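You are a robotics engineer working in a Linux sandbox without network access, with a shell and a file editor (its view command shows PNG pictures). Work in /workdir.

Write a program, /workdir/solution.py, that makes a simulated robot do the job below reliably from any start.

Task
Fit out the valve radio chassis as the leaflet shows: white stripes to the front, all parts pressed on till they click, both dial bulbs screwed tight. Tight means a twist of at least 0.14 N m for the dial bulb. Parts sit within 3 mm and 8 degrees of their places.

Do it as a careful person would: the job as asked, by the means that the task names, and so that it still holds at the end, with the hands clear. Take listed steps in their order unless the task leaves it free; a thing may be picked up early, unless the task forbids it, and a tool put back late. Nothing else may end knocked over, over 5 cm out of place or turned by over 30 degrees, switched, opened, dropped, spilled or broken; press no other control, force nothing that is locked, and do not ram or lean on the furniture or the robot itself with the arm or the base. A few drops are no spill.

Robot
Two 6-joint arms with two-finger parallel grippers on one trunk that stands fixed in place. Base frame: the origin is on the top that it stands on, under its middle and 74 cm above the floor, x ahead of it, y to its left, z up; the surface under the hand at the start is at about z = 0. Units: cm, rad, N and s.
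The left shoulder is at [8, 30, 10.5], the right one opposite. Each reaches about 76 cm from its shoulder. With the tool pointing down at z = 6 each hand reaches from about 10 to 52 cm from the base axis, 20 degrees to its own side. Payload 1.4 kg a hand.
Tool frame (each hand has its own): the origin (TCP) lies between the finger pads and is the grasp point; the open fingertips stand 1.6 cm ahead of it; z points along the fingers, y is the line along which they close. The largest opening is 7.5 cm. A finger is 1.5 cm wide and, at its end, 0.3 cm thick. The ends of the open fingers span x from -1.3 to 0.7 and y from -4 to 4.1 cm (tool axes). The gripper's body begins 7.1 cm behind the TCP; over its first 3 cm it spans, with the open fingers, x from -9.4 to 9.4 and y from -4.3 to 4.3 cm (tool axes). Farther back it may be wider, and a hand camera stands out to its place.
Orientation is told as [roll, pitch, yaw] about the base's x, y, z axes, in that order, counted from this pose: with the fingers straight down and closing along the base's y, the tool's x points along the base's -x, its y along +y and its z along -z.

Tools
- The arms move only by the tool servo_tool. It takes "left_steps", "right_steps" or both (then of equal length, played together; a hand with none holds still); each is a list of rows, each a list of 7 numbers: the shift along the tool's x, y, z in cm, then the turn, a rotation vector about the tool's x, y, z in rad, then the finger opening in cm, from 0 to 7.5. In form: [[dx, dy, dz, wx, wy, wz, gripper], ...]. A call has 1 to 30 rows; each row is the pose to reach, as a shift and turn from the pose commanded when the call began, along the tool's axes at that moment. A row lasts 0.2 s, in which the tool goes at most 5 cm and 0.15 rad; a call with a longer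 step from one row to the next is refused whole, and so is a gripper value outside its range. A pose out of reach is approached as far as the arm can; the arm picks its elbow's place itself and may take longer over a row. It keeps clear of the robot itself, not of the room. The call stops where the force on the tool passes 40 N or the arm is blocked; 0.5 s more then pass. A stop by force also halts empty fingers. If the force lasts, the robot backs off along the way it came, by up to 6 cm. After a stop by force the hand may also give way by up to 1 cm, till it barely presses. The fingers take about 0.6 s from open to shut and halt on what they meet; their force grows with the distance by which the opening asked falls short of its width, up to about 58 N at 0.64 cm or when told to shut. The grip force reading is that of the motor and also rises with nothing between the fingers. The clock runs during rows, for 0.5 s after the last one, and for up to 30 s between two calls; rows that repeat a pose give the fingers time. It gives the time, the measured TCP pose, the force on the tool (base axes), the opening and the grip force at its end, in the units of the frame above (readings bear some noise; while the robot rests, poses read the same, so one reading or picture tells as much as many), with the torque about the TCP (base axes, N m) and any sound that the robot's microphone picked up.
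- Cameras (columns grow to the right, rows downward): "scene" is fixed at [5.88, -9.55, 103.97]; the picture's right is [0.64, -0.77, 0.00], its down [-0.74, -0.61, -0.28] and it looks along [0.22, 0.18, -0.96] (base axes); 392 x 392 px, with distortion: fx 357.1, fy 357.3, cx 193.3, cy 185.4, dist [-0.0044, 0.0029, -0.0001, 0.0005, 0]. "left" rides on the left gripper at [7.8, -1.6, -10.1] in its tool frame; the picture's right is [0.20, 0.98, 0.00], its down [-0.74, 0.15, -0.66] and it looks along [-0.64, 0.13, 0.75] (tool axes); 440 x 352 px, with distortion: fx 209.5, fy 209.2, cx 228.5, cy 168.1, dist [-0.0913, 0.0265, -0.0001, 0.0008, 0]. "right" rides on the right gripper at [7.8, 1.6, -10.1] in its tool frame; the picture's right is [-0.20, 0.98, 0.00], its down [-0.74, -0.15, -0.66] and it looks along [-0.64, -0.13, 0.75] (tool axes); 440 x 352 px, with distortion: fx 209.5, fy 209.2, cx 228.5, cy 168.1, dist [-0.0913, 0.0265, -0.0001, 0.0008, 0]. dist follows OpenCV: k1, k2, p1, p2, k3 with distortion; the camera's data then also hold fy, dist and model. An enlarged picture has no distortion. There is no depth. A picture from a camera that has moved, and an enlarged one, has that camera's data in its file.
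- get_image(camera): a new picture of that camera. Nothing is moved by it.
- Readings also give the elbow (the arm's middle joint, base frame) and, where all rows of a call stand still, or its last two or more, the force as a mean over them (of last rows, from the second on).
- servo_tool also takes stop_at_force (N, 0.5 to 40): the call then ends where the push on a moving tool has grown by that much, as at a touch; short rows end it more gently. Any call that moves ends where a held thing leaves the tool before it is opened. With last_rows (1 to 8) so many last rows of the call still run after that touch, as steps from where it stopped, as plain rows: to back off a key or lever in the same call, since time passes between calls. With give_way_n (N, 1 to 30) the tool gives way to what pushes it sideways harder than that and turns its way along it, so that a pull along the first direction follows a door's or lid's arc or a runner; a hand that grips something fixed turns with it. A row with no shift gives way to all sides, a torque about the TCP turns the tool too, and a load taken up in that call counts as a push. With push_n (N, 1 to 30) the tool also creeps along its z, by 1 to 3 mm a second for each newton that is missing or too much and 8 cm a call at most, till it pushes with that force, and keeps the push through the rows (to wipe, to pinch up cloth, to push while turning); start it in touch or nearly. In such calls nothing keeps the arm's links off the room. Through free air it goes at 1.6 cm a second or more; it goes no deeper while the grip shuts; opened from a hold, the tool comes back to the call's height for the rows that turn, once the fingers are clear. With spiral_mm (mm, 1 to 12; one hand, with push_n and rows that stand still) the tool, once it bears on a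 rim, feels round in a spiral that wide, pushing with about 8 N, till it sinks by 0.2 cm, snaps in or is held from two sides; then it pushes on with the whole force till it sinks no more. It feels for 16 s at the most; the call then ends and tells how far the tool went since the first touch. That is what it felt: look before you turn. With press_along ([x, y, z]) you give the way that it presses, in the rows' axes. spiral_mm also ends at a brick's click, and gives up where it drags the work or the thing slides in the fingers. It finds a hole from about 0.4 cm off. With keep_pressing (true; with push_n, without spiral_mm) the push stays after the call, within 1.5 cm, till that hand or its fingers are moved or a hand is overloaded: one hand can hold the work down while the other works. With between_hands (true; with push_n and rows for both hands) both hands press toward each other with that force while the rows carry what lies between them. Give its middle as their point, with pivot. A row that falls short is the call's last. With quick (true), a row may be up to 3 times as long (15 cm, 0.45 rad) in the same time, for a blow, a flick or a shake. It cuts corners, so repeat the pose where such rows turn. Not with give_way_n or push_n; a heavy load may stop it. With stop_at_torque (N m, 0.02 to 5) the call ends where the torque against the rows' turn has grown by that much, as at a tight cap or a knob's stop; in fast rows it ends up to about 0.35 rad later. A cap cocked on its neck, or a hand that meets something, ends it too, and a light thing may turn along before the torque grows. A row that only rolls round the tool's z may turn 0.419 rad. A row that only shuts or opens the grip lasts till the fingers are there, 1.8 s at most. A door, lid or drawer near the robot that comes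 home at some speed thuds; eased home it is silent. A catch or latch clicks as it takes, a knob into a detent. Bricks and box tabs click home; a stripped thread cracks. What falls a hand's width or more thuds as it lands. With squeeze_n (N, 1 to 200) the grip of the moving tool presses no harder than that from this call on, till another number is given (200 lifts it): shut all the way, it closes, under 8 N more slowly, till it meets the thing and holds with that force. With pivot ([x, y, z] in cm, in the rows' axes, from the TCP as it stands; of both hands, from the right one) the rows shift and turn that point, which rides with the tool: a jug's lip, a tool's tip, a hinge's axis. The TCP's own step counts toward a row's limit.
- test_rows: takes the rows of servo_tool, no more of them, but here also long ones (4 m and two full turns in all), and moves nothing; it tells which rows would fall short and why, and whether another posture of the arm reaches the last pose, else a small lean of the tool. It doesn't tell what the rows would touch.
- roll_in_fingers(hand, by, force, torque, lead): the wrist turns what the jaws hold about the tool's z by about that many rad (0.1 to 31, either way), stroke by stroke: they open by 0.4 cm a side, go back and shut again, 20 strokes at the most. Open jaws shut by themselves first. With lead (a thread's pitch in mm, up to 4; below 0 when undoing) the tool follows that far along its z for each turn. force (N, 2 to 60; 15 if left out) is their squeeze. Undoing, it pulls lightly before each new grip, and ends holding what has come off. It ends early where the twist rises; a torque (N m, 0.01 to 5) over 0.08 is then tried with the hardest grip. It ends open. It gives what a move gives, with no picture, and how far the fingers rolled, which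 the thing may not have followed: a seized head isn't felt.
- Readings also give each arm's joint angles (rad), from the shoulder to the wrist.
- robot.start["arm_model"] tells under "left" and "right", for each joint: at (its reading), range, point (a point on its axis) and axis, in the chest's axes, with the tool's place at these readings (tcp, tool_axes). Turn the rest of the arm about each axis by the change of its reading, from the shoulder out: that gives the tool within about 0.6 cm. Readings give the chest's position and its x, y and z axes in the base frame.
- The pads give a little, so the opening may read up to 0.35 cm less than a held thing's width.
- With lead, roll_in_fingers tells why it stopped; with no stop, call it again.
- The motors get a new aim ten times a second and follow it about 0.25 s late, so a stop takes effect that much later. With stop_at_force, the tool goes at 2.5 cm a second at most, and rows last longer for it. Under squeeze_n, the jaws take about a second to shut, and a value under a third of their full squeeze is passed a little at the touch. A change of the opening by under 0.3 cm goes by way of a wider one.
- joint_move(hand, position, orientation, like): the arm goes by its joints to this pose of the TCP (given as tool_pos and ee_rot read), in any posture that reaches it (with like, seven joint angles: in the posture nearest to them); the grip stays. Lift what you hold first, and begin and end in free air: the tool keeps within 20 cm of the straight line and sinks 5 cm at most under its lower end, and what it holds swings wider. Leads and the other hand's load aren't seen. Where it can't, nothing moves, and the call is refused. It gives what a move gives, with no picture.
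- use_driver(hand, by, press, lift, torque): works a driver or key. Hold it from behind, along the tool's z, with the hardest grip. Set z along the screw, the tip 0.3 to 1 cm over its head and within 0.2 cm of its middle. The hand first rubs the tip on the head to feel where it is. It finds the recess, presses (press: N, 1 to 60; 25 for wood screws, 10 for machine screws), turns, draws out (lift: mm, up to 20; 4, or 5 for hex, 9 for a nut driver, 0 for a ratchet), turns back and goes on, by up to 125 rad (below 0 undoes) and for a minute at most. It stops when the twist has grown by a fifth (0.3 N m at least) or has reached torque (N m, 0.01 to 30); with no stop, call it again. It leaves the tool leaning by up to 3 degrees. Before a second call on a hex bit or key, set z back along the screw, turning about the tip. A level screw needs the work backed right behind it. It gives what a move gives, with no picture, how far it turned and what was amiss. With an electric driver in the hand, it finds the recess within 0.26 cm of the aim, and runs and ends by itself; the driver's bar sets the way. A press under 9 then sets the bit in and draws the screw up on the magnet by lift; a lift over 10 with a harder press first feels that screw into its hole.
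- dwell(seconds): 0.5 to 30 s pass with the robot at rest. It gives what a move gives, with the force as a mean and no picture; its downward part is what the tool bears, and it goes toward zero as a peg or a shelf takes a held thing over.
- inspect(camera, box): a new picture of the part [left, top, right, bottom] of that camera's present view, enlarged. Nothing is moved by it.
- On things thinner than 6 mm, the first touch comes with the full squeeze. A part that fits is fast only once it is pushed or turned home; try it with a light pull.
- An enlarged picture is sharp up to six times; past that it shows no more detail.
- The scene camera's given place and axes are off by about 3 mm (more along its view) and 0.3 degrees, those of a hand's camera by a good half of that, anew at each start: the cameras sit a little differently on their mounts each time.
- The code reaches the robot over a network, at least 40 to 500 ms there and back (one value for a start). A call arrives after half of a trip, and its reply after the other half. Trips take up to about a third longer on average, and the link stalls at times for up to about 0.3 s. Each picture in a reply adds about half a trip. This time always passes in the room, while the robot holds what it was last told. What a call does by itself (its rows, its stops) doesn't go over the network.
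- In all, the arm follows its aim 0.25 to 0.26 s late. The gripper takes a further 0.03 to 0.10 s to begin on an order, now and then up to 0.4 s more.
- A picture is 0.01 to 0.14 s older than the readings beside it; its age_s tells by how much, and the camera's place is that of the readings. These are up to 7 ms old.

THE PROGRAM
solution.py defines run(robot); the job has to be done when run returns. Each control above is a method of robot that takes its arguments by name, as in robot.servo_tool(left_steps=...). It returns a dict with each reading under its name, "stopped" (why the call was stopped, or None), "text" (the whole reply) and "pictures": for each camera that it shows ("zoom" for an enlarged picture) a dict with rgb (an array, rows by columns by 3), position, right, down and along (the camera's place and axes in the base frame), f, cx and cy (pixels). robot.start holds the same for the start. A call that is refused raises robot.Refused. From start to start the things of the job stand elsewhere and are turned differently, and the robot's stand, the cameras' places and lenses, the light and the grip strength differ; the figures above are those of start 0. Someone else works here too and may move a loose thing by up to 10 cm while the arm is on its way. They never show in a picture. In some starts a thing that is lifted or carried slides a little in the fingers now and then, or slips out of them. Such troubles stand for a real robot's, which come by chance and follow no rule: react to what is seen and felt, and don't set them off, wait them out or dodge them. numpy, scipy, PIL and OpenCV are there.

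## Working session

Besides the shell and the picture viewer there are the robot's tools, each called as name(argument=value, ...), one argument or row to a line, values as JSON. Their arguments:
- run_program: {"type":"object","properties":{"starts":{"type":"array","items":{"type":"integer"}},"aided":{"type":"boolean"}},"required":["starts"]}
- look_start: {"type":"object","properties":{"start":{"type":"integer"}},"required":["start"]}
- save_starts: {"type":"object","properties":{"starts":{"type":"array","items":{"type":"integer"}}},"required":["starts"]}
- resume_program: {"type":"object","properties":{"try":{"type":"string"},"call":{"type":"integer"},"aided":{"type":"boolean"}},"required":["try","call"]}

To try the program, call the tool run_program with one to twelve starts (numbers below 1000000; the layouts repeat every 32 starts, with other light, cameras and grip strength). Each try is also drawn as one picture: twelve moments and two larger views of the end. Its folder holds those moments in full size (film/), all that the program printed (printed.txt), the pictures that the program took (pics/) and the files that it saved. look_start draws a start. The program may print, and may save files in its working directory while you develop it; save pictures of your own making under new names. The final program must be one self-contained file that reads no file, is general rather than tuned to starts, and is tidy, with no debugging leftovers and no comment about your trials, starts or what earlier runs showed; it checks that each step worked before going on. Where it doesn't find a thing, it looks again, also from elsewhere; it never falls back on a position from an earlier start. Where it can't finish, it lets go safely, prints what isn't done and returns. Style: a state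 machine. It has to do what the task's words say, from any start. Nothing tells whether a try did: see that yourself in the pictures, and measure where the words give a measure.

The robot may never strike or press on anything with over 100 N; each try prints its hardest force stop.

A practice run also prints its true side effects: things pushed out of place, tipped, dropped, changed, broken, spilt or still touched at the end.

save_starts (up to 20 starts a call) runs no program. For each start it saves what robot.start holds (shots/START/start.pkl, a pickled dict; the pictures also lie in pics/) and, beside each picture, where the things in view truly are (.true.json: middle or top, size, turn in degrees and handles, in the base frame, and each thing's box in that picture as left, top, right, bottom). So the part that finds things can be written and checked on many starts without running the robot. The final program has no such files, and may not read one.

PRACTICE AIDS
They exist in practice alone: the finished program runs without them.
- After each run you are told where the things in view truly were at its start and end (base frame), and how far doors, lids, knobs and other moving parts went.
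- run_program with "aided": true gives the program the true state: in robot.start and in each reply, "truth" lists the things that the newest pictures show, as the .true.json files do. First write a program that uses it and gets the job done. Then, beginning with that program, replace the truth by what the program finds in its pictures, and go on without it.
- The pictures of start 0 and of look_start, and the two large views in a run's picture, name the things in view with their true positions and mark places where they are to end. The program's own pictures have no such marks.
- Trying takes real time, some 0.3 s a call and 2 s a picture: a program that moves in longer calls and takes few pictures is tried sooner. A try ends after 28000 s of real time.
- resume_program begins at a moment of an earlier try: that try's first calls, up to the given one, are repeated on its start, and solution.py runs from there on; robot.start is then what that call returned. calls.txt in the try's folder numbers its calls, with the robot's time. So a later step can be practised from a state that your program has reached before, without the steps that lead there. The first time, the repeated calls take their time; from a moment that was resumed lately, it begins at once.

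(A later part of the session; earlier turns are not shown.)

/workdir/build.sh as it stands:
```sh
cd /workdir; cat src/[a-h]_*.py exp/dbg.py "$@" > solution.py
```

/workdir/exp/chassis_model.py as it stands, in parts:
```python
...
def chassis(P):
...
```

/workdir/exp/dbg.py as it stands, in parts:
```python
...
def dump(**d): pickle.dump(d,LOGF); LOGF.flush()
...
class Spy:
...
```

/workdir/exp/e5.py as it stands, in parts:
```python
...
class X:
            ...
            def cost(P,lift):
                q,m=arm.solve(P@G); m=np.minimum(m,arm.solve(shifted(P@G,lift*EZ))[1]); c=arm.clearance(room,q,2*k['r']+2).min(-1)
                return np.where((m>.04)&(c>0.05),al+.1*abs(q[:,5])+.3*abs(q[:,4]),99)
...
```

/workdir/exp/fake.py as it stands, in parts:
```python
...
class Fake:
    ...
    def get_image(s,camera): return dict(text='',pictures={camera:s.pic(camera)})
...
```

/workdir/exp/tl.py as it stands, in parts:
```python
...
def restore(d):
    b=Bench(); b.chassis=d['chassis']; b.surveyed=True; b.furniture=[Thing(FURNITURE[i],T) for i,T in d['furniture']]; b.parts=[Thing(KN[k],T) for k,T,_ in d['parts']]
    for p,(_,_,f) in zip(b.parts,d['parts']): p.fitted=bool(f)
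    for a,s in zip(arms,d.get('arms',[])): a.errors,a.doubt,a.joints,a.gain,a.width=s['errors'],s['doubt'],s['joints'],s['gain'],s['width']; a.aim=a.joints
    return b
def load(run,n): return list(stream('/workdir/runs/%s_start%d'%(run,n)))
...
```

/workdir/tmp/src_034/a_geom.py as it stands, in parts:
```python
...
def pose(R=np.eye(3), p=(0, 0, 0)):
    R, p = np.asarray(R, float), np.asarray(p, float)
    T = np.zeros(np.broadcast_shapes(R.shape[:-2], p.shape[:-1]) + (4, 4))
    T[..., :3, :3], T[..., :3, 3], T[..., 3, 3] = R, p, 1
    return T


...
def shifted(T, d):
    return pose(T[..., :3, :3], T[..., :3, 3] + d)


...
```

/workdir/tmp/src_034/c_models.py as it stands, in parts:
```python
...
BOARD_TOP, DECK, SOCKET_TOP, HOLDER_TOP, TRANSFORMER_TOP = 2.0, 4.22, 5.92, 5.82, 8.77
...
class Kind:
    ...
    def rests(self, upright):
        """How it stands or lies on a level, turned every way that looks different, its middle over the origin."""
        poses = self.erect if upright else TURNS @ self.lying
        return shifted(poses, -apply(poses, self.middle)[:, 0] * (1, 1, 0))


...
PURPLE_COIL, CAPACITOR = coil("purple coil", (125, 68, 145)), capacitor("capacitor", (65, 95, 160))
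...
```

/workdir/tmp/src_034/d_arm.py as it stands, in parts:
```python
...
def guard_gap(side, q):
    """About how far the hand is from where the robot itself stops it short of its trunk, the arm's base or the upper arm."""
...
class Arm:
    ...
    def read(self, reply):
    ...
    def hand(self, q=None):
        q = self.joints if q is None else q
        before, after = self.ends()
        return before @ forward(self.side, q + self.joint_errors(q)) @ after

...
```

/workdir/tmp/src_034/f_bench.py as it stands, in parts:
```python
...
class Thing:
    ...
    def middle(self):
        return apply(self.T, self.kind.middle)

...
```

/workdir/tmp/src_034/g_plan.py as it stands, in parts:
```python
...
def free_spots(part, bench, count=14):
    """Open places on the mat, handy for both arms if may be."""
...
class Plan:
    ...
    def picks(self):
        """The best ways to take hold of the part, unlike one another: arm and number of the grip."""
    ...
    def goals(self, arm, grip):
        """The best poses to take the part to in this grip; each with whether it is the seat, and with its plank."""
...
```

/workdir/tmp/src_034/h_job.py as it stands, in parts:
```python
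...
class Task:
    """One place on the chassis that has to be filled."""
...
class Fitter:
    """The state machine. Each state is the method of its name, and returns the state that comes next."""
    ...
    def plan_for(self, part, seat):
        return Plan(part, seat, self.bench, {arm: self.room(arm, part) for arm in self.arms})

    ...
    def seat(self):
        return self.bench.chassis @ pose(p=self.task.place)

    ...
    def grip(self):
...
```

View /workdir/runs/035_start84/film.png

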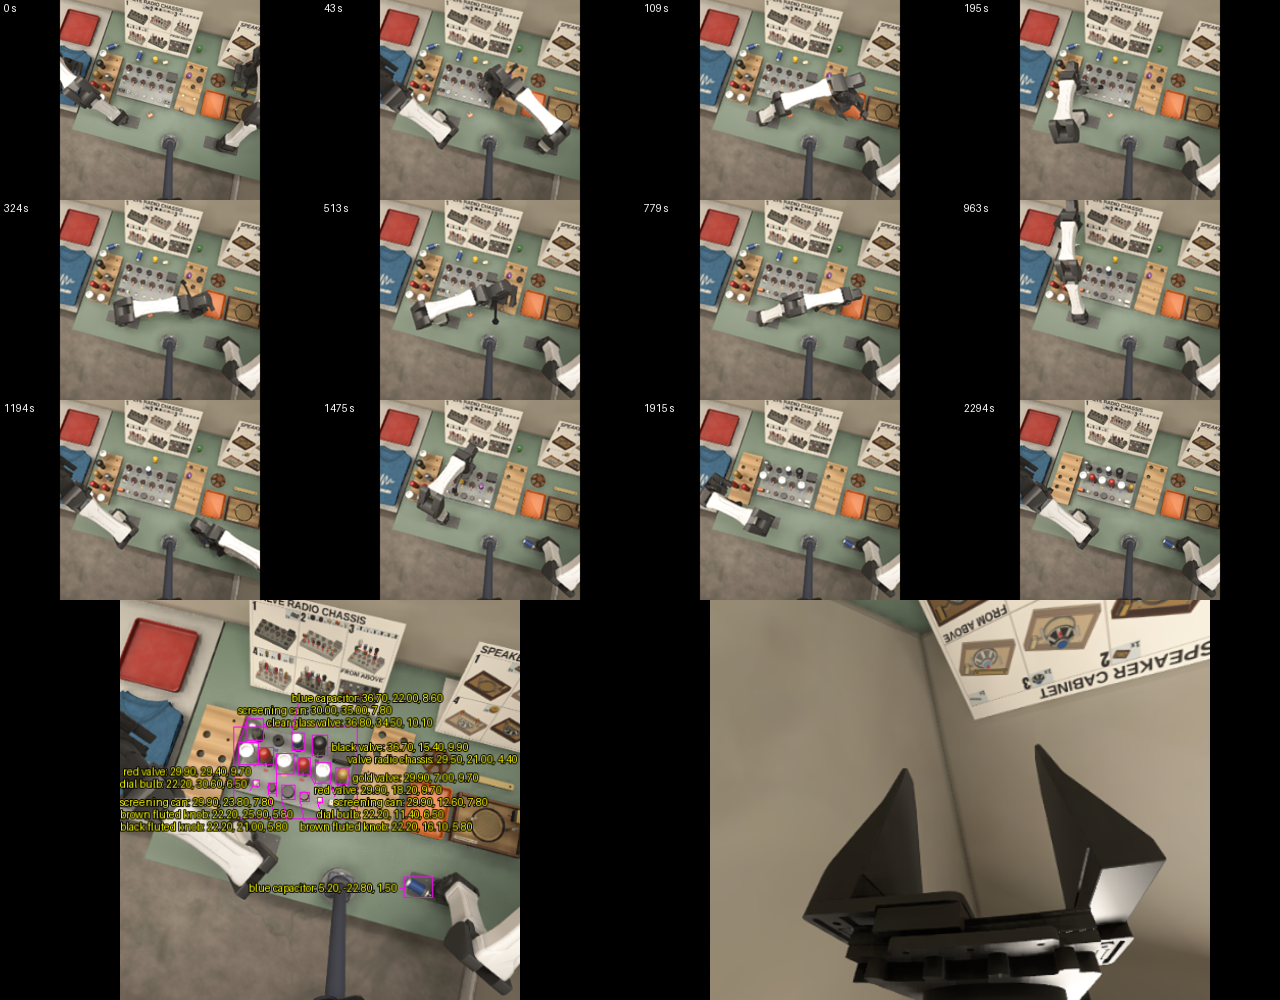

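```bash
cd /workdir; ls runs/035_start84 runs/035_start84/film; ls runs/035_start84/pics | wc -l; ls runs/035_start84/pics | head -12; head -c 1500 runs/035_start84/calls.txt; cat exp/dbg.py | head -120
```

```text
runs/035_start84:
calls.txt
film
film.png
pics
printed.txt
solution.py

runs/035_start84/film:
00_0s.png
01_43s.png
02_109s.png
03_195s.png
04_324s.png
05_513s.png
06_779s.png
07_963s.png
08_1194s.png
09_1475s.png
10_1915s.png
11_2294s.png
422
000_left.json
000_left.png
000_right.json
000_right.png
000_scene.json
000_scene.png
009_scene.json
009_scene.png
013_left.json
013_left.png
017_left.json
017_left.png
1 0.2 s test_rows
2 4.6 s servo_tool
3 5.5 s joint_move
4 5.9 s test_rows
5 9.9 s servo_tool
6 10.9 s joint_move
7 11.2 s get_image
8 12.7 s test_rows
9 16.5 s servo_tool
10 16.7 s get_image
11 17.2 s test_rows
12 21.7 s servo_tool
13 22.0 s get_image
14 22.5 s test_rows
15 25.9 s servo_tool
16 26.1 s get_image
17 26.6 s test_rows
18 31.5 s servo_tool
19 31.9 s test_rows
20 36.2 s servo_tool
21 36.5 s get_image
22 37.0 s test_rows
23 42.8 s servo_tool
24 43.0 s get_image
25 43.6 s test_rows
26 45.5 s servo_tool
27 45.8 s get_image
28 46.5 s test_rows
29 51.0 s servo_tool
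30 51.2 s get_image
31 51.9 s test_rows
32 56.5 s servo_tool
33 56.8 s get_image
34 57.4 s test_rows
35 59.6 s servo_tool
36 59.8 s get_image
37 60.5 s test_rows
38 63.2 s servo_tool
39 63.5 s get_image
40 64.2 s test_rows
41 68.1 s servo_tool
42 68.5 s test_rows
43 72.0 s servo_tool
44 72.3 s get_image
45 73.0 s test_rows
46 75.3 s servo_tool
47 75.6 s get_image
48 76.2 s test_rows
49 79.8 s servo_tool
50 80.0 s get_image
51 80.7 s test_rows
52 86.5 s servo_tool
53 86.8 s get_image
54 87.4 s test_rows
55 90.3 s servo_tool
56 90.5 s get_image
57 91.2 s test_rows
58 94.5 s servo_tool
59 94.8 s get_image
60 95.4 s test_rows
61 97.8 s servo_tool
62 98.0 s get_image
63 98.7 s test_rows
64 101.8 s servo_tool
65 102.1 s get_image
66 102.7 s test_rows
67 108.7 s servo_tool
68 108.9 s get_image
69 109.6 s test_rows
70 112.5 s servo_tool
71 112.7 s get_image
72 124.8 s test_rows
73 128.2 s servo_tool
74 128.4 s get_im

# ---- development logging
import pickle,time,sys
np.set_printoptions(precision=2,suppress=True,linewidth=190)
OUT=open('out.txt','w',buffering=1); LOGF=open('log.pk','wb'); NOW=dict(clock=0,n=0,state='',view=None,truth=None,call=0)
def say(*a): print(*a,file=OUT)
def dump(**d): pickle.dump(d,LOGF); LOGF.flush()
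def deg(d): return np.asarray(d)*[1,1,1,57.3,57.3,57.3]
def snapshot(f):
    b=f.bench
    return dict(chassis=b.chassis,furniture=[(FURNITURE.index(t.kind),t.T) for t in b.furniture],parts=[(t.kind.name,t.T,t.fitted) for t in b.parts],
                arms=[dict(errors=a.errors,doubt=a.doubt,joints=a.joints,gain=a.gain,width=a.width) for a in f.arms])
def flush_view():
    if NOW['view']:
        v,d=NOW['view']; NOW['view']=None
        dump(name=d.pop('state'),png=cv2.imencode('.png',v.rgb)[1],camera=v.camera,focal=v.focal,centre=v.centre,dist=v.dist,blockers=v.blockers.bodies,gain=v.gain,**d)
class Spy:
    def __init__(s,robot): s.robot=robot; s.start=robot.start; s.Refused=robot.Refused
    def __getattr__(s,name):
        def call(**kw):
            flush_view(); r=getattr(s.robot,name)(**kw); NOW['call']+=1; NOW['clock']=r.get('clock',NOW['clock'])
            if name in('get_image','inspect'): NOW['truth']=r.get('truth')
            extra=[l for l in r['text'].split('\n') if l and not l.startswith(('clock','left_','right_','chest','pictur','left joints','right joints','truth'))] if name not in('get_image','inspect','test_rows') else 0
            if 'left_joint angles' in r: dump(name='call',call=NOW['call'],what=name,state=NOW['state'],kw=kw,r={k:v for k,v in r.items() if k not in('pictures','truth','text')})
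            extra=extra and [l for l in extra if 'joints allow' not in l and 'stops so far' not in l]
            if extra: say('      !',NOW['clock'],extra)
            return r
        return call
_look=Arm.look
def look(s,*a,**k):
    v=_look(s,*a,**k); NOW['n']+=1; NOW['view']=(v,dict(state=NOW['state'],n=NOW['n'],side=s.side,joints=s.joints,truth=NOW['truth'],fits=[])); return v
Arm.look=look
_learn=Arm.learn
def learn(s,fit,T,*a):
    say('      learn %.2f n%d s%.1f'%(fit.score,fit.count,fit.surprise),deg(difference(fit.T,T))); return _learn(s,fit,T,*a)
Arm.learn=learn
_route=route
def route(arm,room,goal,*a):
    r=_route(arm,room,goal,*a)
    if r is None: say('      no route',arm.side,arm.joints,goal); dump(name='noroute',side=arm.side,joints=arm.joints,goal=goal,args=a,errors=arm.errors,room=room.__dict__)
    return r
_sc=Fitter.sight_chassis
def sc(s,*a,**k):
    r=_sc(s,*a,**k)
    if not r: say('      chassis not seen, view',NOW['n'])
    return r
Fitter.sight_chassis=sc
def tilt(T): return np.degrees([np.arctan2(T[1,0],T[0,0]),np.arccos(np.clip(T[2,2],-1,1))])
def wrap(cls,name,after):
    f=getattr(cls,name)
    def g(s,*a,**k):
        r=f(s,*a,**k); after(s,r,*a,**k); return r
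    setattr(cls,name,g)
def off(s):
    d=deg(difference(s.arm.hand()@s.hold,s.target())); return 'off %s F %s w %.2f'%(d,s.arm.force,s.arm.width)
wrap(Fitter,'lower',lambda s,r,*a,**k: say('    lower',np.array(a),off(s)) if len(a)>1 else 0)
wrap(Fitter,'align',lambda s,r,*a: say('    align',np.array(a),off(s)))
wrap(Fitter,'stir',lambda s,r,*a: say('    stir',np.array(a),off(s)))
wrap(Fitter,'sight_load',lambda s,r,v: (say('    load',deg(difference(s.hold,s.first_hold))),NOW['view'] and NOW['view'][1]['fits'].append((s.part.kind.name,s.arm.hand()@s.hold))))
wrap(Fitter,'sight_thing',lambda s,r,t,*a: (say('    thing',t.kind.name,r,t.T[:3,3],tilt(t.T)),NOW['view'] and NOW['view'][1]['fits'].append((t.kind.name,t.T))))
wrap(Fitter,'sight_chassis',lambda s,r,*a: NOW['view'] and NOW['view'][1]['fits'].append(('chassis',s.bench.chassis)))
wrap(Fitter,'follow_chassis',lambda s,r: say('    follow chassis',r,s.bench.chassis[:3,3]))
wrap(Fitter,'sits',lambda s,r,v,w: (say('    sits',r),NOW['view'] and NOW['view'][1]['fits'].append((s.part.kind.name,s.part.T))))
wrap(Fitter,'plan_for',lambda s,r,part,seat: say('    plan',part.kind.name,'cost %.2f'%r.cost,'stops' if r.stops else 'direct',len(r.starts.cost),len(r.seats.cost)))
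wrap(Fitter,'approach',lambda s,r: say('    pick',s.arm.side,s.grip_number,'of',len(s.course.grips.exact),'z',(s.part.T@s.course.grips.tools[s.grip_number])[:3,2]))
wrap(Fitter,'carry',lambda s,r: say('    goal',s.seated,s.plank and s.plank.kind.name,s.target()[:3,3],tilt(s.target()),'q',s.arm.joints))
wrap(Fitter,'come_down',lambda s,r,q,o: say('    down',deg(difference(s.arm.hand(),s.arm.hand(q))),s.arm.force))
wrap(Fitter,'press',lambda s,r: say('    pressed',s.arm.snapped,off(s)))
wrap(Fitter,'check',lambda s,r: s.task.done or say('    FAILED',s.task.kind.name))
wrap(Fitter,'survey',lambda s,r: [say('    found',t.kind.name,t.T[:3,3],tilt(t.T)) for t in s.bench.things()])
wrap(Arm,'grip',lambda s,r,*a: say('    grip',a,s.width))
wrap(Arm,'glide',lambda s,r,path,speed,push=0,*a,**k: say('    twist %.2f'%s.twist,'z %.2f'%s.hand()[2,3]) if NOW['state']=='screw' and push else 0)
_fit_shape=fit_shape
def fit_shape(shape,*a,**k):
    r=_fit_shape(shape,*a,**k); who=sys._getframe(1).f_code.co_name
    if who in('sight_load','sits'): say('      %s %.2f n%d s%.1f'%(who,r.score,r.count,r.surprise),deg(difference(r.T,a[0])))
    return r
_search_shape=search_shape
def search_shape(shape,*a,**k):
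    r=_search_shape(shape,*a,**k); who=sys._getframe(1).f_code.co_name
    if who!='sight_chassis' or r.score<.33 or r.surprise>2.3: say('      search %s %.2f n%d s%.1f'%(who,r.score,r.count,r.surprise),'view',NOW['n'])
    return r
_stripe_turn=stripe_turn
def stripe_turn(*a):
    r=_stripe_turn(*a); say('    stripe',r,'view',NOW['n']); return r
def spy_state(name):
    f=getattr(Fitter,name)
    def g(s):
        NOW['state']=name; task=getattr(s,'task',None)
        say('%s %s t%.0f call %d view %d cpu %.0f'%(name.upper(),task.kind.name if task else '',NOW['clock'],NOW['call'],NOW['n'],time.process_time()))
        if name in('choose','finish','search'): flush_view(); dump(name='snap',state=name,call=NOW['call'],**snapshot(s))
        try: return f(s)
        except Exception as e: say('   ##',repr(e)); raise
    setattr(Fitter,name,g)
for st in State:
    if hasattr(Fitter,st.name.lower()): spy_state(st.name.lower())
def run(robot):
    f=Fitter(Spy(robot)); import os; n=int(os.getcwd().split('start')[-1])
    if n in ONLY: f.tasks=[t for t in f.tasks if any(w in t.kind.name for w in ONLY[n].split())]
    try: f.run()
    except Exception:
        import traceback; say('CRASH',traceback.format_exc()); print('CRASH')
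    finally: flush_view()
MOST_MISHAPS=10; ONLY={}
wrap(Arm,'allowed',lambda s,r,q: say('    allowed',r,'%.1f'%guard_gap(s.side,q),q) if guard_gap(s.side,q)<=1 else 0)
wrap(Fitter,'release',lambda s,r: say('    DONE',s.task.kind.name) if s.task.done else 0)
wrap(Fitter,'screw',lambda s,r: say('    DONE',s.task.kind.name) if s.task.done else 0)
wrap(Fitter,'grip',lambda s,r: say('    lifted F',s.arm.force))
wrap(Fitter,'search',lambda s,r: say('    missing',[k.name for k in set(KIT) if s.bench.missing(k)]))
_pins_side=pins_side
def pins_side(*a):
    r=_pins_side(*a); say('    pins',r,'view',NOW['n']); return r
_shift=Bench.shift
def shift(s,thing,T,but=None):
    if thing.kind in(BOARD,RACK) and np.linalg.norm(difference(T,thing.T)*[1,1,1,15,15,15])>.9: say('    plank moved',thing.kind.name,deg(difference(T,thing.T)))
    _shift(s,thing,T,but)
Bench.shift=shift
def _keep_force(s,r,reply): s.force=np.array(reply.get(s.side+"_mean force",reply[s.side+"_force"]))
wrap(Arm,'read',_keep_force)
```

```bash
cd /workdir && awk '$2>=930 && $2<=1330 && ($4=="get_image"||$4=="inspect")' runs/035_start84/calls.txt | tr '\n' ';'; echo; cat runs/035_start84/pics/013_left.json | head -c 700; cat > exp/t149.py <<'E'
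import sys,glob,cv2,json,numpy as np,re
run,t0,t1=sys.argv[1],float(sys.argv[2]),float(sys.argv[3])
T={int(l.split()[0]):float(l.split()[1]) for l in open(f'runs/{run}/calls.txt')}
pics=sorted(glob.glob(f'runs/{run}/pics/*.png'),key=lambda p:int(p.split('/')[-1].split('_')[0]))
calls=[(int(l.split()[0]),float(l.split()[1]),l.split()[3]) for l in open(f'runs/{run}/calls.txt') if l.split()[3] in('get_image','inspect')]
pics=pics[3:]
print(len(pics),len(calls))
ims=[]
for p,(c,t,w) in zip(pics,calls):
    if t0<=t<=t1:
        im=cv2.resize(cv2.imread(p),(300,240)); j=json.load(open(p[:-3]+'json'))
        cv2.putText(im,f"{c} {t:.0f} {p.split('/')[-1][:-4]}",(3,14),0,0.5,(0,255,255),1)
        cv2.putText(im,str(np.round(j['position']).astype(int)),(3,232),0,0.5,(0,255,255),1); ims.append(im)
while len(ims)%5: ims.append(ims[0]*0)
cv2.imwrite('tmp/s.png',np.vstack([np.hstack(ims[i:i+5]) for i in range(0,len(ims),5)]))
E
python exp/t149.py 035_start84 930 1200
```

```text
550 930.6 s inspect;569 963.2 s get_image;570 963.6 s inspect;573 968.4 s inspect;584 986.4 s inspect;598 1006.4 s get_image;599 1006.8 s inspect;603 1012.6 s inspect;608 1023.3 s get_image;609 1023.8 s inspect;612 1028.5 s get_image;613 1029.1 s inspect;617 1038.2 s get_image;621 1044.5 s get_image;622 1045.1 s inspect;627 1058.1 s inspect;639 1077.1 s get_image;640 1077.5 s inspect;648 1096.5 s inspect;661 1116.0 s get_image;662 1116.3 s inspect;670 1129.8 s inspect;695 1157.7 s inspect;711 1180.0 s get_image;712 1180.4 s inspect;717 1187.5 s inspect;746 1224.0 s get_image;749 1229.1 s get_image;753 1238.3 s get_image;754 1238.8 s inspect;761 1254.6 s inspect;764 1260.5 s get_image;765 1260.9 s inspect;772 1275.7 s inspect;793 1303.9 s get_image;794 1304.5 s inspect;803 1312.9 s inspect;
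{"position": [29.72, 16.82, 34.54], "right": [-0.8522, -0.4173, -0.3155], "down": [-0.5131, 0.7844, 0.3487], "along": [0.102, 0.4591, -0.8826], "f": 209.5, "cx": 228.5, "cy": 168.1, "fy": 209.2, "dist": [-0.0913, 0.0265, -0.0001, 0.0008, 0], "model": "radial", "age_s": 0.022}208 208
```

View /workdir/tmp/s.png

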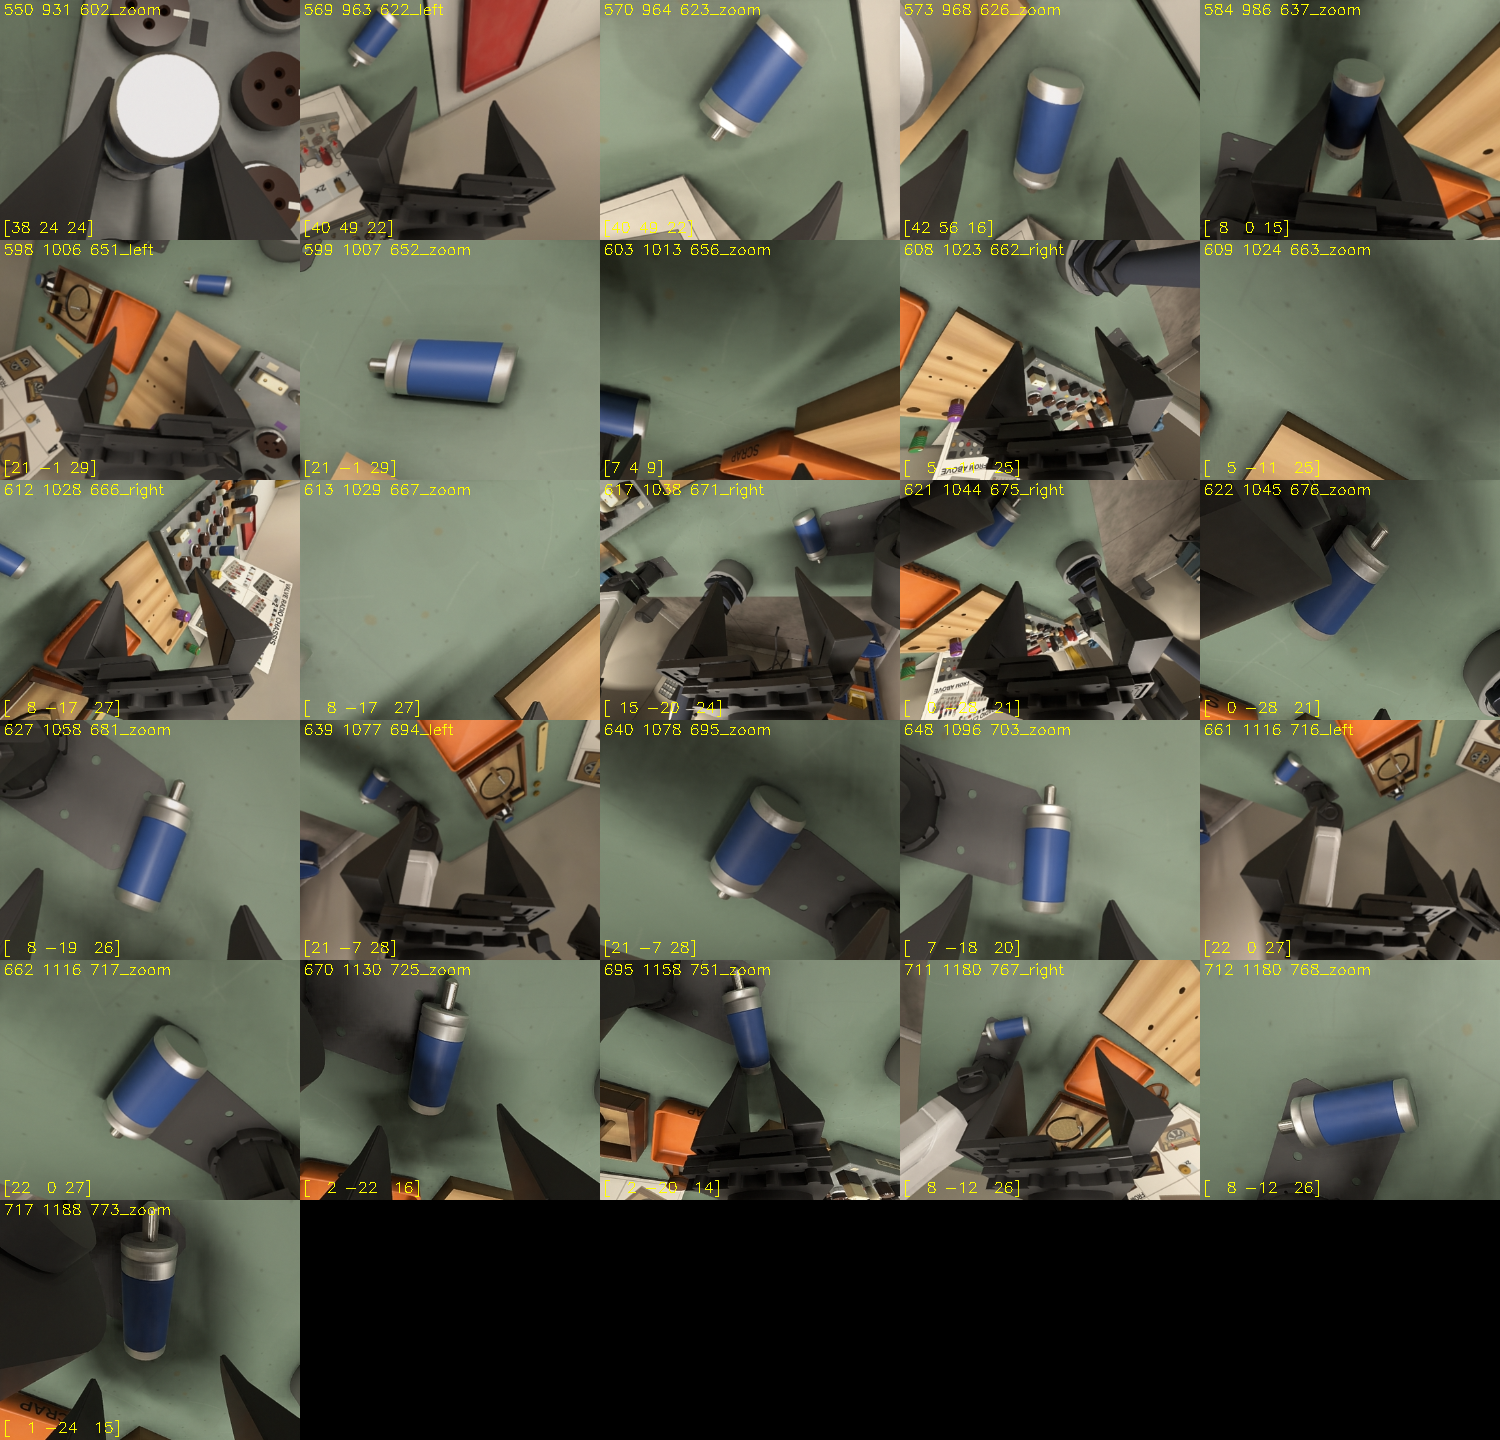

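```bash
cd /workdir && ls -d runs/*_start20 runs/*_start52; ls exp | tr '\n' ' ' | tail -c 900; echo; cat exp/t144.py | head -40; ls *.py; cat exp/fake.py 2>/dev/null | head -60
```

```text
runs/023_start20
runs/025_start20
runs/032_start52
y t112.py t113.py t114.py t115.py t116.py t117.py t118.py t119.py t12.py t120.py t121.py t122.py t123.py t124.py t125.py t126.py t127.py t128.py t129.py t13.py t130.py t131.py t132.py t133.py t134.py t135.py t136.py t137.py t138.py t139.py t14.py t140.py t141.py t142.py t143.py t144.py t145.py t146.py t147.py t148.py t149.py t15.py t16.py t17.py t18.py t2.py t20.py t21.py t22.py t23.py t24.py t25.py t26.py t27.py t28.py t29.py t3.py t30.py t31.py t4.py t40.py t41.py t42.py t43.py t44.py t45.py t46.py t47.py t5.py t50.py t51.py t52.py t53.py t54.py t55.py t56.py t57.py t58.py t59.py t6.py t60.py t61.py t62.py t63.py t64.py t65.py t66.py t67.py t68.py t7.py t70.py t71.py t72.py t73.py t74.py t75.py t76.py t77.py t78.py t8.py t80.py t81.py t82.py t83.py t84.py t85.py t86.py t87.py t88.py t89.py t9.py t90.py t91.py t92.py t93.py t94.py t95.py t96.py t97.py t98.py t99.py tl.py x.py y.py z.py 
"""single-view search rate from the bank: t144.py dropped(0|1) words"""
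exec(open('/workdir/exp/tl.py').read())
import collections; S=collections.defaultdict(lambda:np.zeros(5))
for p in sorted(glob.glob('tmp/bank/*.pk')):
    for k,i,T,d,sn in pickle.load(open(p,'rb'))['cases'][::2]:
        if not any(w in k for w in sys.argv[2].split()): continue
        kind=KN[k]; b=restore(sn); del b.parts[i]; v=toview(d); m=apply(T,kind.middle); t=time.process_time()
        if int(sys.argv[1]): b.dropped={kind}
        f=max(candidates(kind,[v],b,True),key=lambda f:f.score,default=Fit(T)); near=np.linalg.norm(apply(f.T,kind.middle)-m)<2.5
        S[k]+=1,f.score>.2 and near,f.score>.2 and near and abs(f.T[2,3]-T[2,3])<.6 and abs(f.T[:3,2]@T[:3,2])>.8,f.score>.2 and not near,time.process_time()-t
for k,s in sorted(S.items()): print('%s %-13s n%d hit %d right %d false %d %.1fs'%(sys.argv[1],k,*s[:4],s[4]/s[0]))
dev.py
lint.py
mont.py
sheet.py
solution.py
sub.py
"""A kinematic stand-in, to catch plain errors before a try."""
import pickle,json,sys,os
src=open('/workdir/solution.py').read(); os.makedirs('/workdir/tmp/fake',exist_ok=True); os.chdir('/workdir/tmp/fake'); exec(src)
class Fake:
    class Refused(Exception): pass
    def __init__(s,n):
        s.start=pickle.load(open(f'/workdir/shots/{n}/start.pkl','rb')); s.start['truth']=json.load(open(f'/workdir/shots/{n}/pics/000_scene.true.json'))['things']
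        s.T={k:pose_from_reading(k,s.start) for k in('left','right')}; s.w={'left':7.5,'right':7.5}; s.t=0
    def reply(s):
        r=dict(clock=round(s.t,1),stopped=None,text='',pictures={})
        for k,T in s.T.items():
            q=inverse(k,T)[0]; g=-1 if k=='left' else 1
            r.update({k+'_tool_pos':T[:3,3],k+'_ee_rot':Rotation.from_matrix(T[:3,:3]@TOOL_DOWN).as_euler('xyz'),k+'_force':[0,0,0],k+'_torque':[0,0,0],k+'_gripper_width':s.w[k],k+'_gripper_force':0,k+'_joint angles':[g*q[0],q[1],0,q[2],q[3],g*q[4]+np.pi/2,g*q[5]]})
        return r
    def servo_tool(s,left_steps=None,right_steps=None,**kw):
        for k,rows in(('left',left_steps),('right',right_steps)):
            if rows:
                assert len(rows)<=30; T0=s.T[k]
                for r in rows:
                    T=T0@pose(rot(r[3:6]),r[:3]); d,a=apart(T,s.T[k]); assert d<5 and a<.15,(d,a); s.T[k]=T; s.t+=.2
                s.w[k]=r[6] or 3.
        s.t+=.7; return s.reply()
    def joint_move(s,hand,position,orientation): s.T[hand]=pose(Rotation.from_euler('xyz',orientation).as_matrix()@TOOL_DOWN,position); return s.reply()
    def roll_in_fingers(s,**kw): return s.reply()
    def pic(s,c): p=dict(s.start['pictures'][c]); return p
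    def get_image(s,camera): return dict(text='',pictures={camera:s.pic(camera)})
    def inspect(s,camera,box): return dict(text='',pictures={'zoom':s.pic(camera)})
run(Fake(int(sys.argv[1])))
```

```bash
cd /workdir && sed -n 584,750p runs/035_start84/calls.txt | awk '{printf "%s:%s:%s ", $1,$2,substr($4,1,4)}'
```

```text
584:986.4:insp 585:989.4:serv 586:990.3:serv 587:991.3:serv 588:992.3:serv 589:993.2:serv 590:995.2:serv 591:996.4:serv 592:997.9:serv 593:998.2:test 594:1000.4:serv 595:1002.0:serv 596:1002.3:test 597:1006.1:serv 598:1006.4:get_ 599:1006.8:insp 600:1008.1:test 601:1008.4:test 602:1012.4:serv 603:1012.6:insp 604:1013.3:test 605:1018.7:serv 606:1019.0:test 607:1023.0:serv 608:1023.3:get_ 609:1023.8:insp 610:1025.1:test 611:1028.3:serv 612:1028.5:get_ 613:1029.1:insp 614:1030.5:test 615:1036.9:serv 616:1037.9:join 617:1038.2:get_ 618:1039.0:test 619:1043.1:serv 620:1044.1:join 621:1044.5:get_ 622:1045.1:insp 623:1046.8:test 624:1051.0:serv 625:1051.3:test 626:1057.8:serv 627:1058.1:insp 628:1060.6:serv 629:1061.7:serv 630:1062.8:serv 631:1064.0:serv 632:1065.3:serv 633:1065.6:test 634:1067.6:serv 635:1069.2:serv 636:1070.1:join 637:1070.5:test 638:1076.9:serv 639:1077.1:get_ 640:1077.5:insp 641:1079.3:test 642:1085.2:serv 643:1085.5:test 644:1085.8:test 645:1086.2:test 646:1093.0:serv 647:1096.2:serv 648:1096.5:insp 649:1098.0:serv 650:1099.0:serv 651:1100.0:serv 652:1101.1:serv 653:1102.4:serv 654:1104.0:serv 655:1104.3:test 656:1106.3:serv 657:1107.8:serv 658:1108.8:join 659:1109.1:test 660:1115.7:serv 661:1116.0:get_ 662:1116.3:insp 663:1118.1:test 664:1123.9:serv 665:1124.2:test 666:1124.4:test 667:1124.7:test 668:1128.5:serv 669:1129.5:join 670:1129.8:insp 671:1131.5:serv 672:1133.5:serv 673:1135.4:serv 674:1136.9:serv 675:1137.8:serv 676:1138.8:serv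 677:1139.8:serv 678:1141.3:serv 679:1143.5:serv 680:1143.8:test 681:1144.1:test 682:1145.8:serv 683:1147.0:serv 684:1147.3:test 685:1149.1:serv 686:1149.5:test 687:1151.2:serv 688:1152.3:serv 689:1152.6:test 690:1154.4:serv 691:1154.7:test 692:1155.0:test 693:1156.4:serv 694:1157.4:join 695:1157.7:insp 696:1160.1:serv 697:1161.0:serv 698:1162.0:serv 699:1163.0:serv 700:1163.9:serv 701:1166.1:serv 702:1167.3:serv 703:1168.6:serv 704:1168.9:test 705:1172.1:serv 706:1173.7:serv 707:1174.7:join 708:1175.0:test 709:1178.8:serv 710:1179.7:join 711:1180.0:get_ 712:1180.4:insp 713:1182.0:test 714:1182.3:test 715:1186.3:serv 716:1187.2:join 717:1187.5:insp 718:1189.6:serv 719:1190.6:serv 720:1192.2:serv 721:1193.7:serv 722:1195.1:serv 723:1196.1:serv 724:1197.0:serv 725:1198.0:serv 726:1199.6:serv 727:1202.0:serv 728:1202.6:test 729:1204.3:serv 730:1205.5:serv 731:1205.8:test 732:1207.6:serv 733:1207.8:test 734:1208.2:test 735:1209.8:serv 736:1211.0:serv 737:1212.1:serv 738:1213.8:serv 739:1214.0:test 740:1216.0:serv 741:1217.8:serv 742:1218.8:join 743:1219.3:test 744:1222.7:serv 745:1223.7:join 746:1224.0:get_ 747:1224.9:test 748:1228.8:serv 749:1229.1:get_ 750:1229.9:test 
```

```bash
cd /workdir && cat exp/tl.py; cat exp/x.py; grep -l "plan_for" exp/t1[0-4]*.py | tail -3; cat $(grep -l "plan_for" exp/t1[0-4]*.py | tail -1) | head -30
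```

```text
exec(open('/workdir/dev.py').read()); load_src()
KN={k.name:k for k in KIT}
class Rb: start=pickle.load(open('/workdir/shots/0/start.pkl','rb'))
arms=[Arm(Rb,s) for s in('left','right')]
def restore(d):
    b=Bench(); b.chassis=d['chassis']; b.surveyed=True; b.furniture=[Thing(FURNITURE[i],T) for i,T in d['furniture']]; b.parts=[Thing(KN[k],T) for k,T,_ in d['parts']]
    for p,(_,_,f) in zip(b.parts,d['parts']): p.fitted=bool(f)
    for a,s in zip(arms,d.get('arms',[])): a.errors,a.doubt,a.joints,a.gain,a.width=s['errors'],s['doubt'],s['joints'],s['gain'],s['width']; a.aim=a.joints
    return b
def load(run,n): return list(stream('/workdir/runs/%s_start%d'%(run,n)))
def snap(L,call): return restore([d for d in L if d['name']=='snap' and d['call']<=call][-1])
def view(L,n): return toview([d for d in L if d.get('n')==n and 'png' in d][0])
def callpath(L,c):
    C=[d for d in L if d['name']=='call']; k=[i for i,d in enumerate(C) if d['call']==c][0]; d=C[k]
    side=[s for s in('left','right') if s+'_steps' in d['kw']][0]; rows=np.array(d['kw'][side+'_steps'])
    T=pose_from_reading(side,C[k-1]['r'])@pose(rot(rows[:,3:6]),rows[:,:3]); return arms[side=='right'],inverse(side,T)[0],rows[:,6],d
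def tilt(T): return np.degrees([np.arctan2(T[1,0],T[0,0]),np.arccos(np.clip(T[2,2],-1,1))]).round(0)
NAMES=['f%d'%(i//2) for i in range(2*len(FINGER_BALLS))]+['body%d'%i for i in range(len(BODY_BALLS))]+['cam%d'%i for i in range(3)]+['yawm','wrist','f25','f50','f75','elbow','guard']
def save(ims,c=2,path='/workdir/tmp/s.png'):
    h,w=ims[0].shape[:2]; ims=[cv2.resize(i,(w,h)) for i in ims]
    while len(ims)%c: ims.append(ims[0]*0)
    cv2.imwrite(path,np.vstack([np.hstack(ims[i:i+c]) for i in range(0,len(ims),c)]))
def regain(L):
    """gains as the present program would set them"""
    b=restore([d for d in L if d['name']=='snap'][0]); b.parts=[]
    V=[toview(d) for d in L if 'png' in d and d['name'] in('calibrate','survey')]
    G={s:white_balance([v for v in V if v.info['side']==s],b).astype(np.float32) for s in('left','right')}
    for d in L:
        if 'png' in d and d.get('side'): d['gain']=G[d['side']]
    return L
MOST_MISHAPS=25
exp/t133.py
exec(open('/workdir/exp/b46.py').read())
exec(open('/workdir/src/h_job.py').read())
b,p=bench46(); p.T=levelled(p.kind,p.T)
f=Fitter.__new__(Fitter); f.bench=b; f.arms=arms; f.part=p; f.in_the_way=False; f.task=Task(CAPACITOR,(7.2,7.2,SOCKET_TOP))
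for o in sorted(b.parts,key=lambda o:np.linalg.norm(o.middle()-p.middle()))[1:5]:
    b.parts.remove(o); fr=f.plan_for(p,f.seat()); b.parts.append(o)
    print(o.kind.name,o.middle(),np.linalg.norm(o.middle()-p.middle()),fr.cost,len(fr.starts.cost),f.plan_for(o,None).cost)
```

```bash
cd /workdir && grep -n "^CHOOSE" runs/032_start52/out.txt | sed -n 8,22p; cat > exp/t150.py <<'E'
exec(open('/workdir/exp/tl.py').read())
exec(open('/workdir/src/h_job.py').read())
np.set_printoptions(precision=2,suppress=True,linewidth=190)
L=load('032',52); S=[d for d in L if d['name']=='snap']
d=[d for d in S if sum(bool(f) for _,_,f in d['parts'])==8][0]
pickle.dump(d,open('tmp/snap52.pk','wb'))
b=restore(d); p=[p for p in b.parts if p.kind is CAPACITOR and not p.fitted][0]
f=Fitter.__new__(Fitter); f.bench=b; f.arms=arms; f.part=p; f.in_the_way=False; f.task=Task(CAPACITOR,(7.2,7.2,SOCKET_TOP))
print(p.middle(), free_spots(p,b).round(0)[:,:2].tolist())
pl=f.plan_for(p,f.seat()); a,g=next(pl.picks()); print(pl.cost,a.side,g,[(T[:3,3].round(0).tolist(),s,k and k.kind.name) for T,s,k in pl.goals(a,g)])
for xy in((6,-18.5),(5.2,-22.8),(9,-17),(3,-15)):
  p.T=shifted(CAPACITOR.rests(False)[23],(*xy,0)); pl=f.plan_for(p,f.seat()); print(xy,'cost',pl.cost)
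  st=pl.starts
  for n,a in enumerate(arms):
    k=np.flatnonzero(st.arm==n); k=k[np.argsort(pl.costs[k])][:4]; print(' ',a.side,(st.arm==n).sum())
    for i in k: print('    %.1f own %.1f grip %d'%(pl.costs[i],st.cost[i],st.grip[i]),st.q[i],'guard %.1f'%guard_gap(a.side,st.q[i]),a.hand(st.q[i])[:3,2])
E
python exp/t150.py
```

```text
304:CHOOSE black knob t630 call 337 view 46 cpu 103
342:CHOOSE orange block t680 call 370 view 50 cpu 118
384:CHOOSE orange block t740 call 410 view 55 cpu 130
416:CHOOSE cream block t785 call 438 view 59 cpu 142
459:CHOOSE cream block t845 call 477 view 64 cpu 149
488:CHOOSE capacitor t885 call 506 view 68 cpu 156
527:CHOOSE capacitor t947 call 546 view 73 cpu 165
557:CHOOSE capacitor t989 call 575 view 77 cpu 170
596:CHOOSE capacitor t1046 call 614 view 82 cpu 176
635:CHOOSE purple coil t1102 call 654 view 87 cpu 179
674:CHOOSE yellow coil t1151 call 693 view 92 cpu 182
704:CHOOSE green coil t1198 call 724 view 96 cpu 187
743:CHOOSE green coil t1252 call 765 view 101 cpu 190
797:CHOOSE black valve t1317 call 814 view 110 cpu 196
836:CHOOSE clear valve t1368 call 855 view 115 cpu 201
[48.32 49.97  1.46] [[12.0, -8.0], [12.0, 9.0], [7.0, -13.0], [47.0, 29.0], [47.0, 12.0], [5.0, 47.0]]
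5.506341215119602 left 2052 [([13.0, -12.0, 2.0], False, None), ([12.0, -12.0, 2.0], False, None), ([15.0, 7.0, 2.0], False, None), ([48.0, 33.0, 2.0], False, None), ([49.0, 26.0, 2.0], False, None), ([47.0, 8.0, 2.0], False, None), ([11.0, -12.0, 2.0], False, None), ([15.0, 8.0, 2.0], False, None), ([48.0, 26.0, 2.0], False, None), ([47.0, 33.0, 2.0], False, None), ([47.0, 26.0, 2.0], False, None), ([46.0, 8.0, 2.0], False, None)]
(6, -18.5) cost 7.6260595936652935
  left 156
    inf own 6.0 grip 2553 [-1.46  0.55  1.56  0.66  0.58  1.54] guard 5.9 [-0.51 -0.33 -0.79]
    inf own 8.2 grip 2711 [-1.39  0.51  1.77  0.31  0.4  -1.12] guard 6.5 [-0.29 -0.51 -0.81]
    inf own 7.8 grip 2773 [-1.42  0.46  1.78  0.38  0.11 -1.57] guard 8.1 [-0.03 -0.47 -0.88]
    inf own 4.1 grip 2803 [-1.45  0.58  1.54  0.67  0.24 -1.29] guard 6.8 [-0.2  -0.32 -0.93]
  right 694
    7.6 own 1.5 grip 8820 [ 2.17 -0.32  2.48  0.98  0.09 -0.71] guard 2.6 [ 0.12 -0.04 -0.99]
    7.7 own 1.6 grip 6297 [ 2.09 -0.37  2.5   0.95 -0.02 -0.88] guard 2.9 [-0.01 -0.04 -1.  ]
    7.8 own 1.7 grip 6130 [ 2.02 -0.4   2.52  0.96 -0.03 -0.88] guard 2.1 [-0.03 -0.04 -1.  ]
    7.9 own 1.8 grip 7571 [ 2.04 -0.36  2.49  0.93 -0.02 -0.66] guard 2.2 [-0.02 -0.02 -1.  ]
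(5.2, -22.8) cost 9.354516523538818
  left 0
  right 127
    9.4 own 2.7 grip 9176 [ 2.41 -0.33  2.51  1.05  0.02 -0.67] guard 1.5 [ 0.14 -0.11 -0.98]
    9.5 own 3.4 grip 6297 [ 2.3  -0.52  2.58  1.01 -0.02 -0.66] guard 0.5 [-0.01 -0.04 -1.  ]
    9.9 own 3.6 grip 6061 [ 2.13 -0.45  2.56  1.04 -0.09 -0.74] guard 0.8 [-0.03 -0.14 -0.99]
    9.9 own 3.1 grip 7384 [ 2.32 -0.21  2.46  1.08 -0.03 -0.7 ] guard 2.2 [ 0.15 -0.23 -0.96]
(9, -17) cost 8.066917866716993
  left 439
    8.1 own 2.1 grip 9947 [-1.36  0.82  1.08  1.14  0.1  -1.2 ] guard 11.0 [-0.07 -0.1  -0.99]
    8.2 own 2.1 grip 5902 [-1.42  0.68  1.32  0.94  0.09 -1.14] guard 8.6 [-0.06 -0.18 -0.98]
    8.3 own 2.1 grip 7204 [-1.4   0.71  1.29  0.99  0.21 -1.15] guard 8.2 [-0.18 -0.15 -0.97]
    8.3 own 2.2 grip 8316 [-1.35  0.81  1.13  1.15  0.29 -1.13] guard 9.1 [-0.26 -0.08 -0.96]
  right 1053
    8.1 own 1.8 grip 6060 [ 1.93 -0.38  2.5   0.91  0.06 -0.82] guard 1.7 [ 0.05  0.03 -1.  ]
    8.2 own 1.9 grip 2707 [ 2.17 -0.07  2.4   1.    0.25 -0.73] guard 1.8 [ 0.35 -0.09 -0.93]
    8.4 own 2.3 grip 6297 [ 1.89 -0.36  2.49  0.95 -0.01 -1.08] guard 0.9 [-0.01 -0.04 -1.  ]
    8.5 own 2.0 grip 8619 [ 1.95 -0.38  2.5   0.92  0.07 -0.75] guard 1.9 [ 0.05  0.03 -1.  ]
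(3, -15) cost 6.032326886537221
  left 206
    inf own 5.2 grip 2486 [-1.31  0.77  1.43  0.88  0.73 -1.1 ] guard 6.1 [-0.63 -0.2  -0.75]
    inf own 3.2 grip 2526 [-1.43  0.6   1.49  0.82  0.23 -1.21] guard 5.8 [-0.19 -0.21 -0.96]
    inf own 4.4 grip 2559 [-1.45  0.66  1.41  0.96  0.23 -1.45] guard 4.8 [-0.21 -0.1  -0.97]
    inf own 2.8 grip 2567 [-1.37  0.71  1.38  1.    0.41 -1.43] guard 5.4 [-0.38 -0.1  -0.92]
  right 1366
    6.0 own 0.7 grip 2052 [ 2.05 -0.27  2.46  0.86  0.01 -0.83] guard 1.9 [ 0. -0. -1.]
    6.1 own 0.7 grip 2100 [ 2.   -0.3   2.48  0.87  0.01 -0.88] guard 1.9 [ 0. -0. -1.]
    7.4 own 1.3 grip 1956 [ 1.75 -0.48  2.58  0.82 -0.31 -1.12] guard 2.1 [-0.33  0.09 -0.94]
    7.4 own 1.3 grip 2196 [ 2.21  0.    2.35  0.97  0.23 -0.65] guard 1.9 [ 0.33 -0.09 -0.94]
```

```bash
cd /workdir && cat > exp/r84.py <<'E'
MOST_MISHAPS=9
_fc=Fitter.find_chassis
def fc(s):
    r=_fc(s)
    for t in s.tasks[:8]:
        t.done=True; p=Thing(t.kind, s.bench.chassis@pose(p=t.place)); p.fitted=True; s.bench.parts.append(p)
    s.tasks=s.tasks[:9]
    return r
Fitter.find_chassis=fc
E
sh build.sh exp/r84.py
```

```text
(no output)
```

resume_program(
  try="035_start84",
  call=617,
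  aided=true,
)

```text
start 84: the program crashed; ended at 1038 s after 0 calls; force stops 0; side effects: none; picture: runs/036_start84/film.png
truly, at the start (base frame, cm): valve radio chassis middle [29.5, 21.0, 4.4], turned -90.0 degrees; red valve middle [21.1, 51.0, 5.8], turned -70.0 degrees; red valve middle [21.1, 44.0, 5.8], turned -115.0 degrees; gold valve middle [27.5, 51.0, 5.8], turned -105.0 degrees; clear glass valve middle [27.5, 44.0, 6.2], turned -60.0 degrees; black valve middle [33.9, 51.0, 6.0], turned -120.0 degrees; green coil middle [60.4, -4.4, 3.1], turned -163.0 degrees; yellow coil middle [46.2, 20.6, 3.1], turned 162.0 degrees; purple coil middle [41.5, -1.8, 3.6], turned -83.0 degrees; screening can middle [40.3, 51.1, 5.6], turned -90.0 degrees; screening can middle [14.7, 50.9, 5.6], turned -90.0 degrees; screening can middle [14.7, 43.9, 5.6], turned -90.0 degrees; blue capacitor middle [47.5, 31.2, 1.5], turned -94.0 degrees; blue capacitor middle [49.0, 49.6, 1.5], turned -146.0 degrees; dial bulb middle [28.7, -1.2, 2.7], turned -93.0 degrees; dial bulb middle [28.4, -8.2, 2.7], turned -93.0 degrees
truly, at the end (base frame, cm): valve radio chassis middle [29.5, 21.0, 4.4], turned -90.0 degrees; red valve middle [21.1, 51.0, 5.8], turned -70.0 degrees; red valve middle [21.1, 44.0, 5.8], turned -115.0 degrees; gold valve middle [27.5, 51.0, 5.8], turned -105.0 degrees; clear glass valve middle [27.5, 44.0, 6.2], turned -60.0 degrees; black valve middle [33.9, 51.0, 6.0], turned -120.0 degrees; green coil middle [60.4, -4.4, 3.1], turned -163.0 degrees; yellow coil middle [46.2, 20.6, 3.1], turned 162.0 degrees; purple coil middle [41.5, -1.8, 3.6], turned -83.0 degrees; screening can middle [40.3, 51.1, 5.6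], turned -90.0 degrees; screening can middle [14.7, 50.9, 5.6], turned -90.0 degrees; screening can middle [14.7, 43.9, 5.6], turned -90.0 degrees; blue capacitor middle [36.7, 22.0, 8.6], turned -11.0 degrees; blue capacitor middle [6.4, -18.8, 1.5], turned -78.0 degrees; dial bulb middle [22.2, 30.6, 6.5], turned -16.0 degrees; dial bulb middle [22.2, 11.4, 6.5], turned -180.0 degrees
Traceback (most recent call last):
  File "solution.py", line 2747, in run
    f=Fitter(Spy(robot)); import os; n=int(os.getcwd().split('start')[-1])
  File "solution.py", line 1964, in __init__
    self.arms = [Arm(robot, side) for side in ("left", "right")]
                 ~~~^^^^^^^^^^^^^
  File "solution.py", line 1019, in __init__
    self.lens, self.gain = View(robot.start["pictures"][side]), np.ones(3, np.float32)
                                ~~~~~~~~~~~~~~~~~~~~~~~^^^^^^
KeyError: 'left'
```

```bash
cd /workdir && cat >> exp/r84.py <<'E'
_si=Spy.__init__
def si(s,robot):
    _si(s,robot); s.start=dict(robot.start); s.start['pictures']={c:robot.get_image(camera=c)['pictures'][c] for c in('left','right')}
Spy.__init__=si
E
sh build.sh exp/r84.py; python -c "
import os; os.chdir('/workdir/tmp'); exec(open('../solution.py').read())"
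```

```text
(no output)
```

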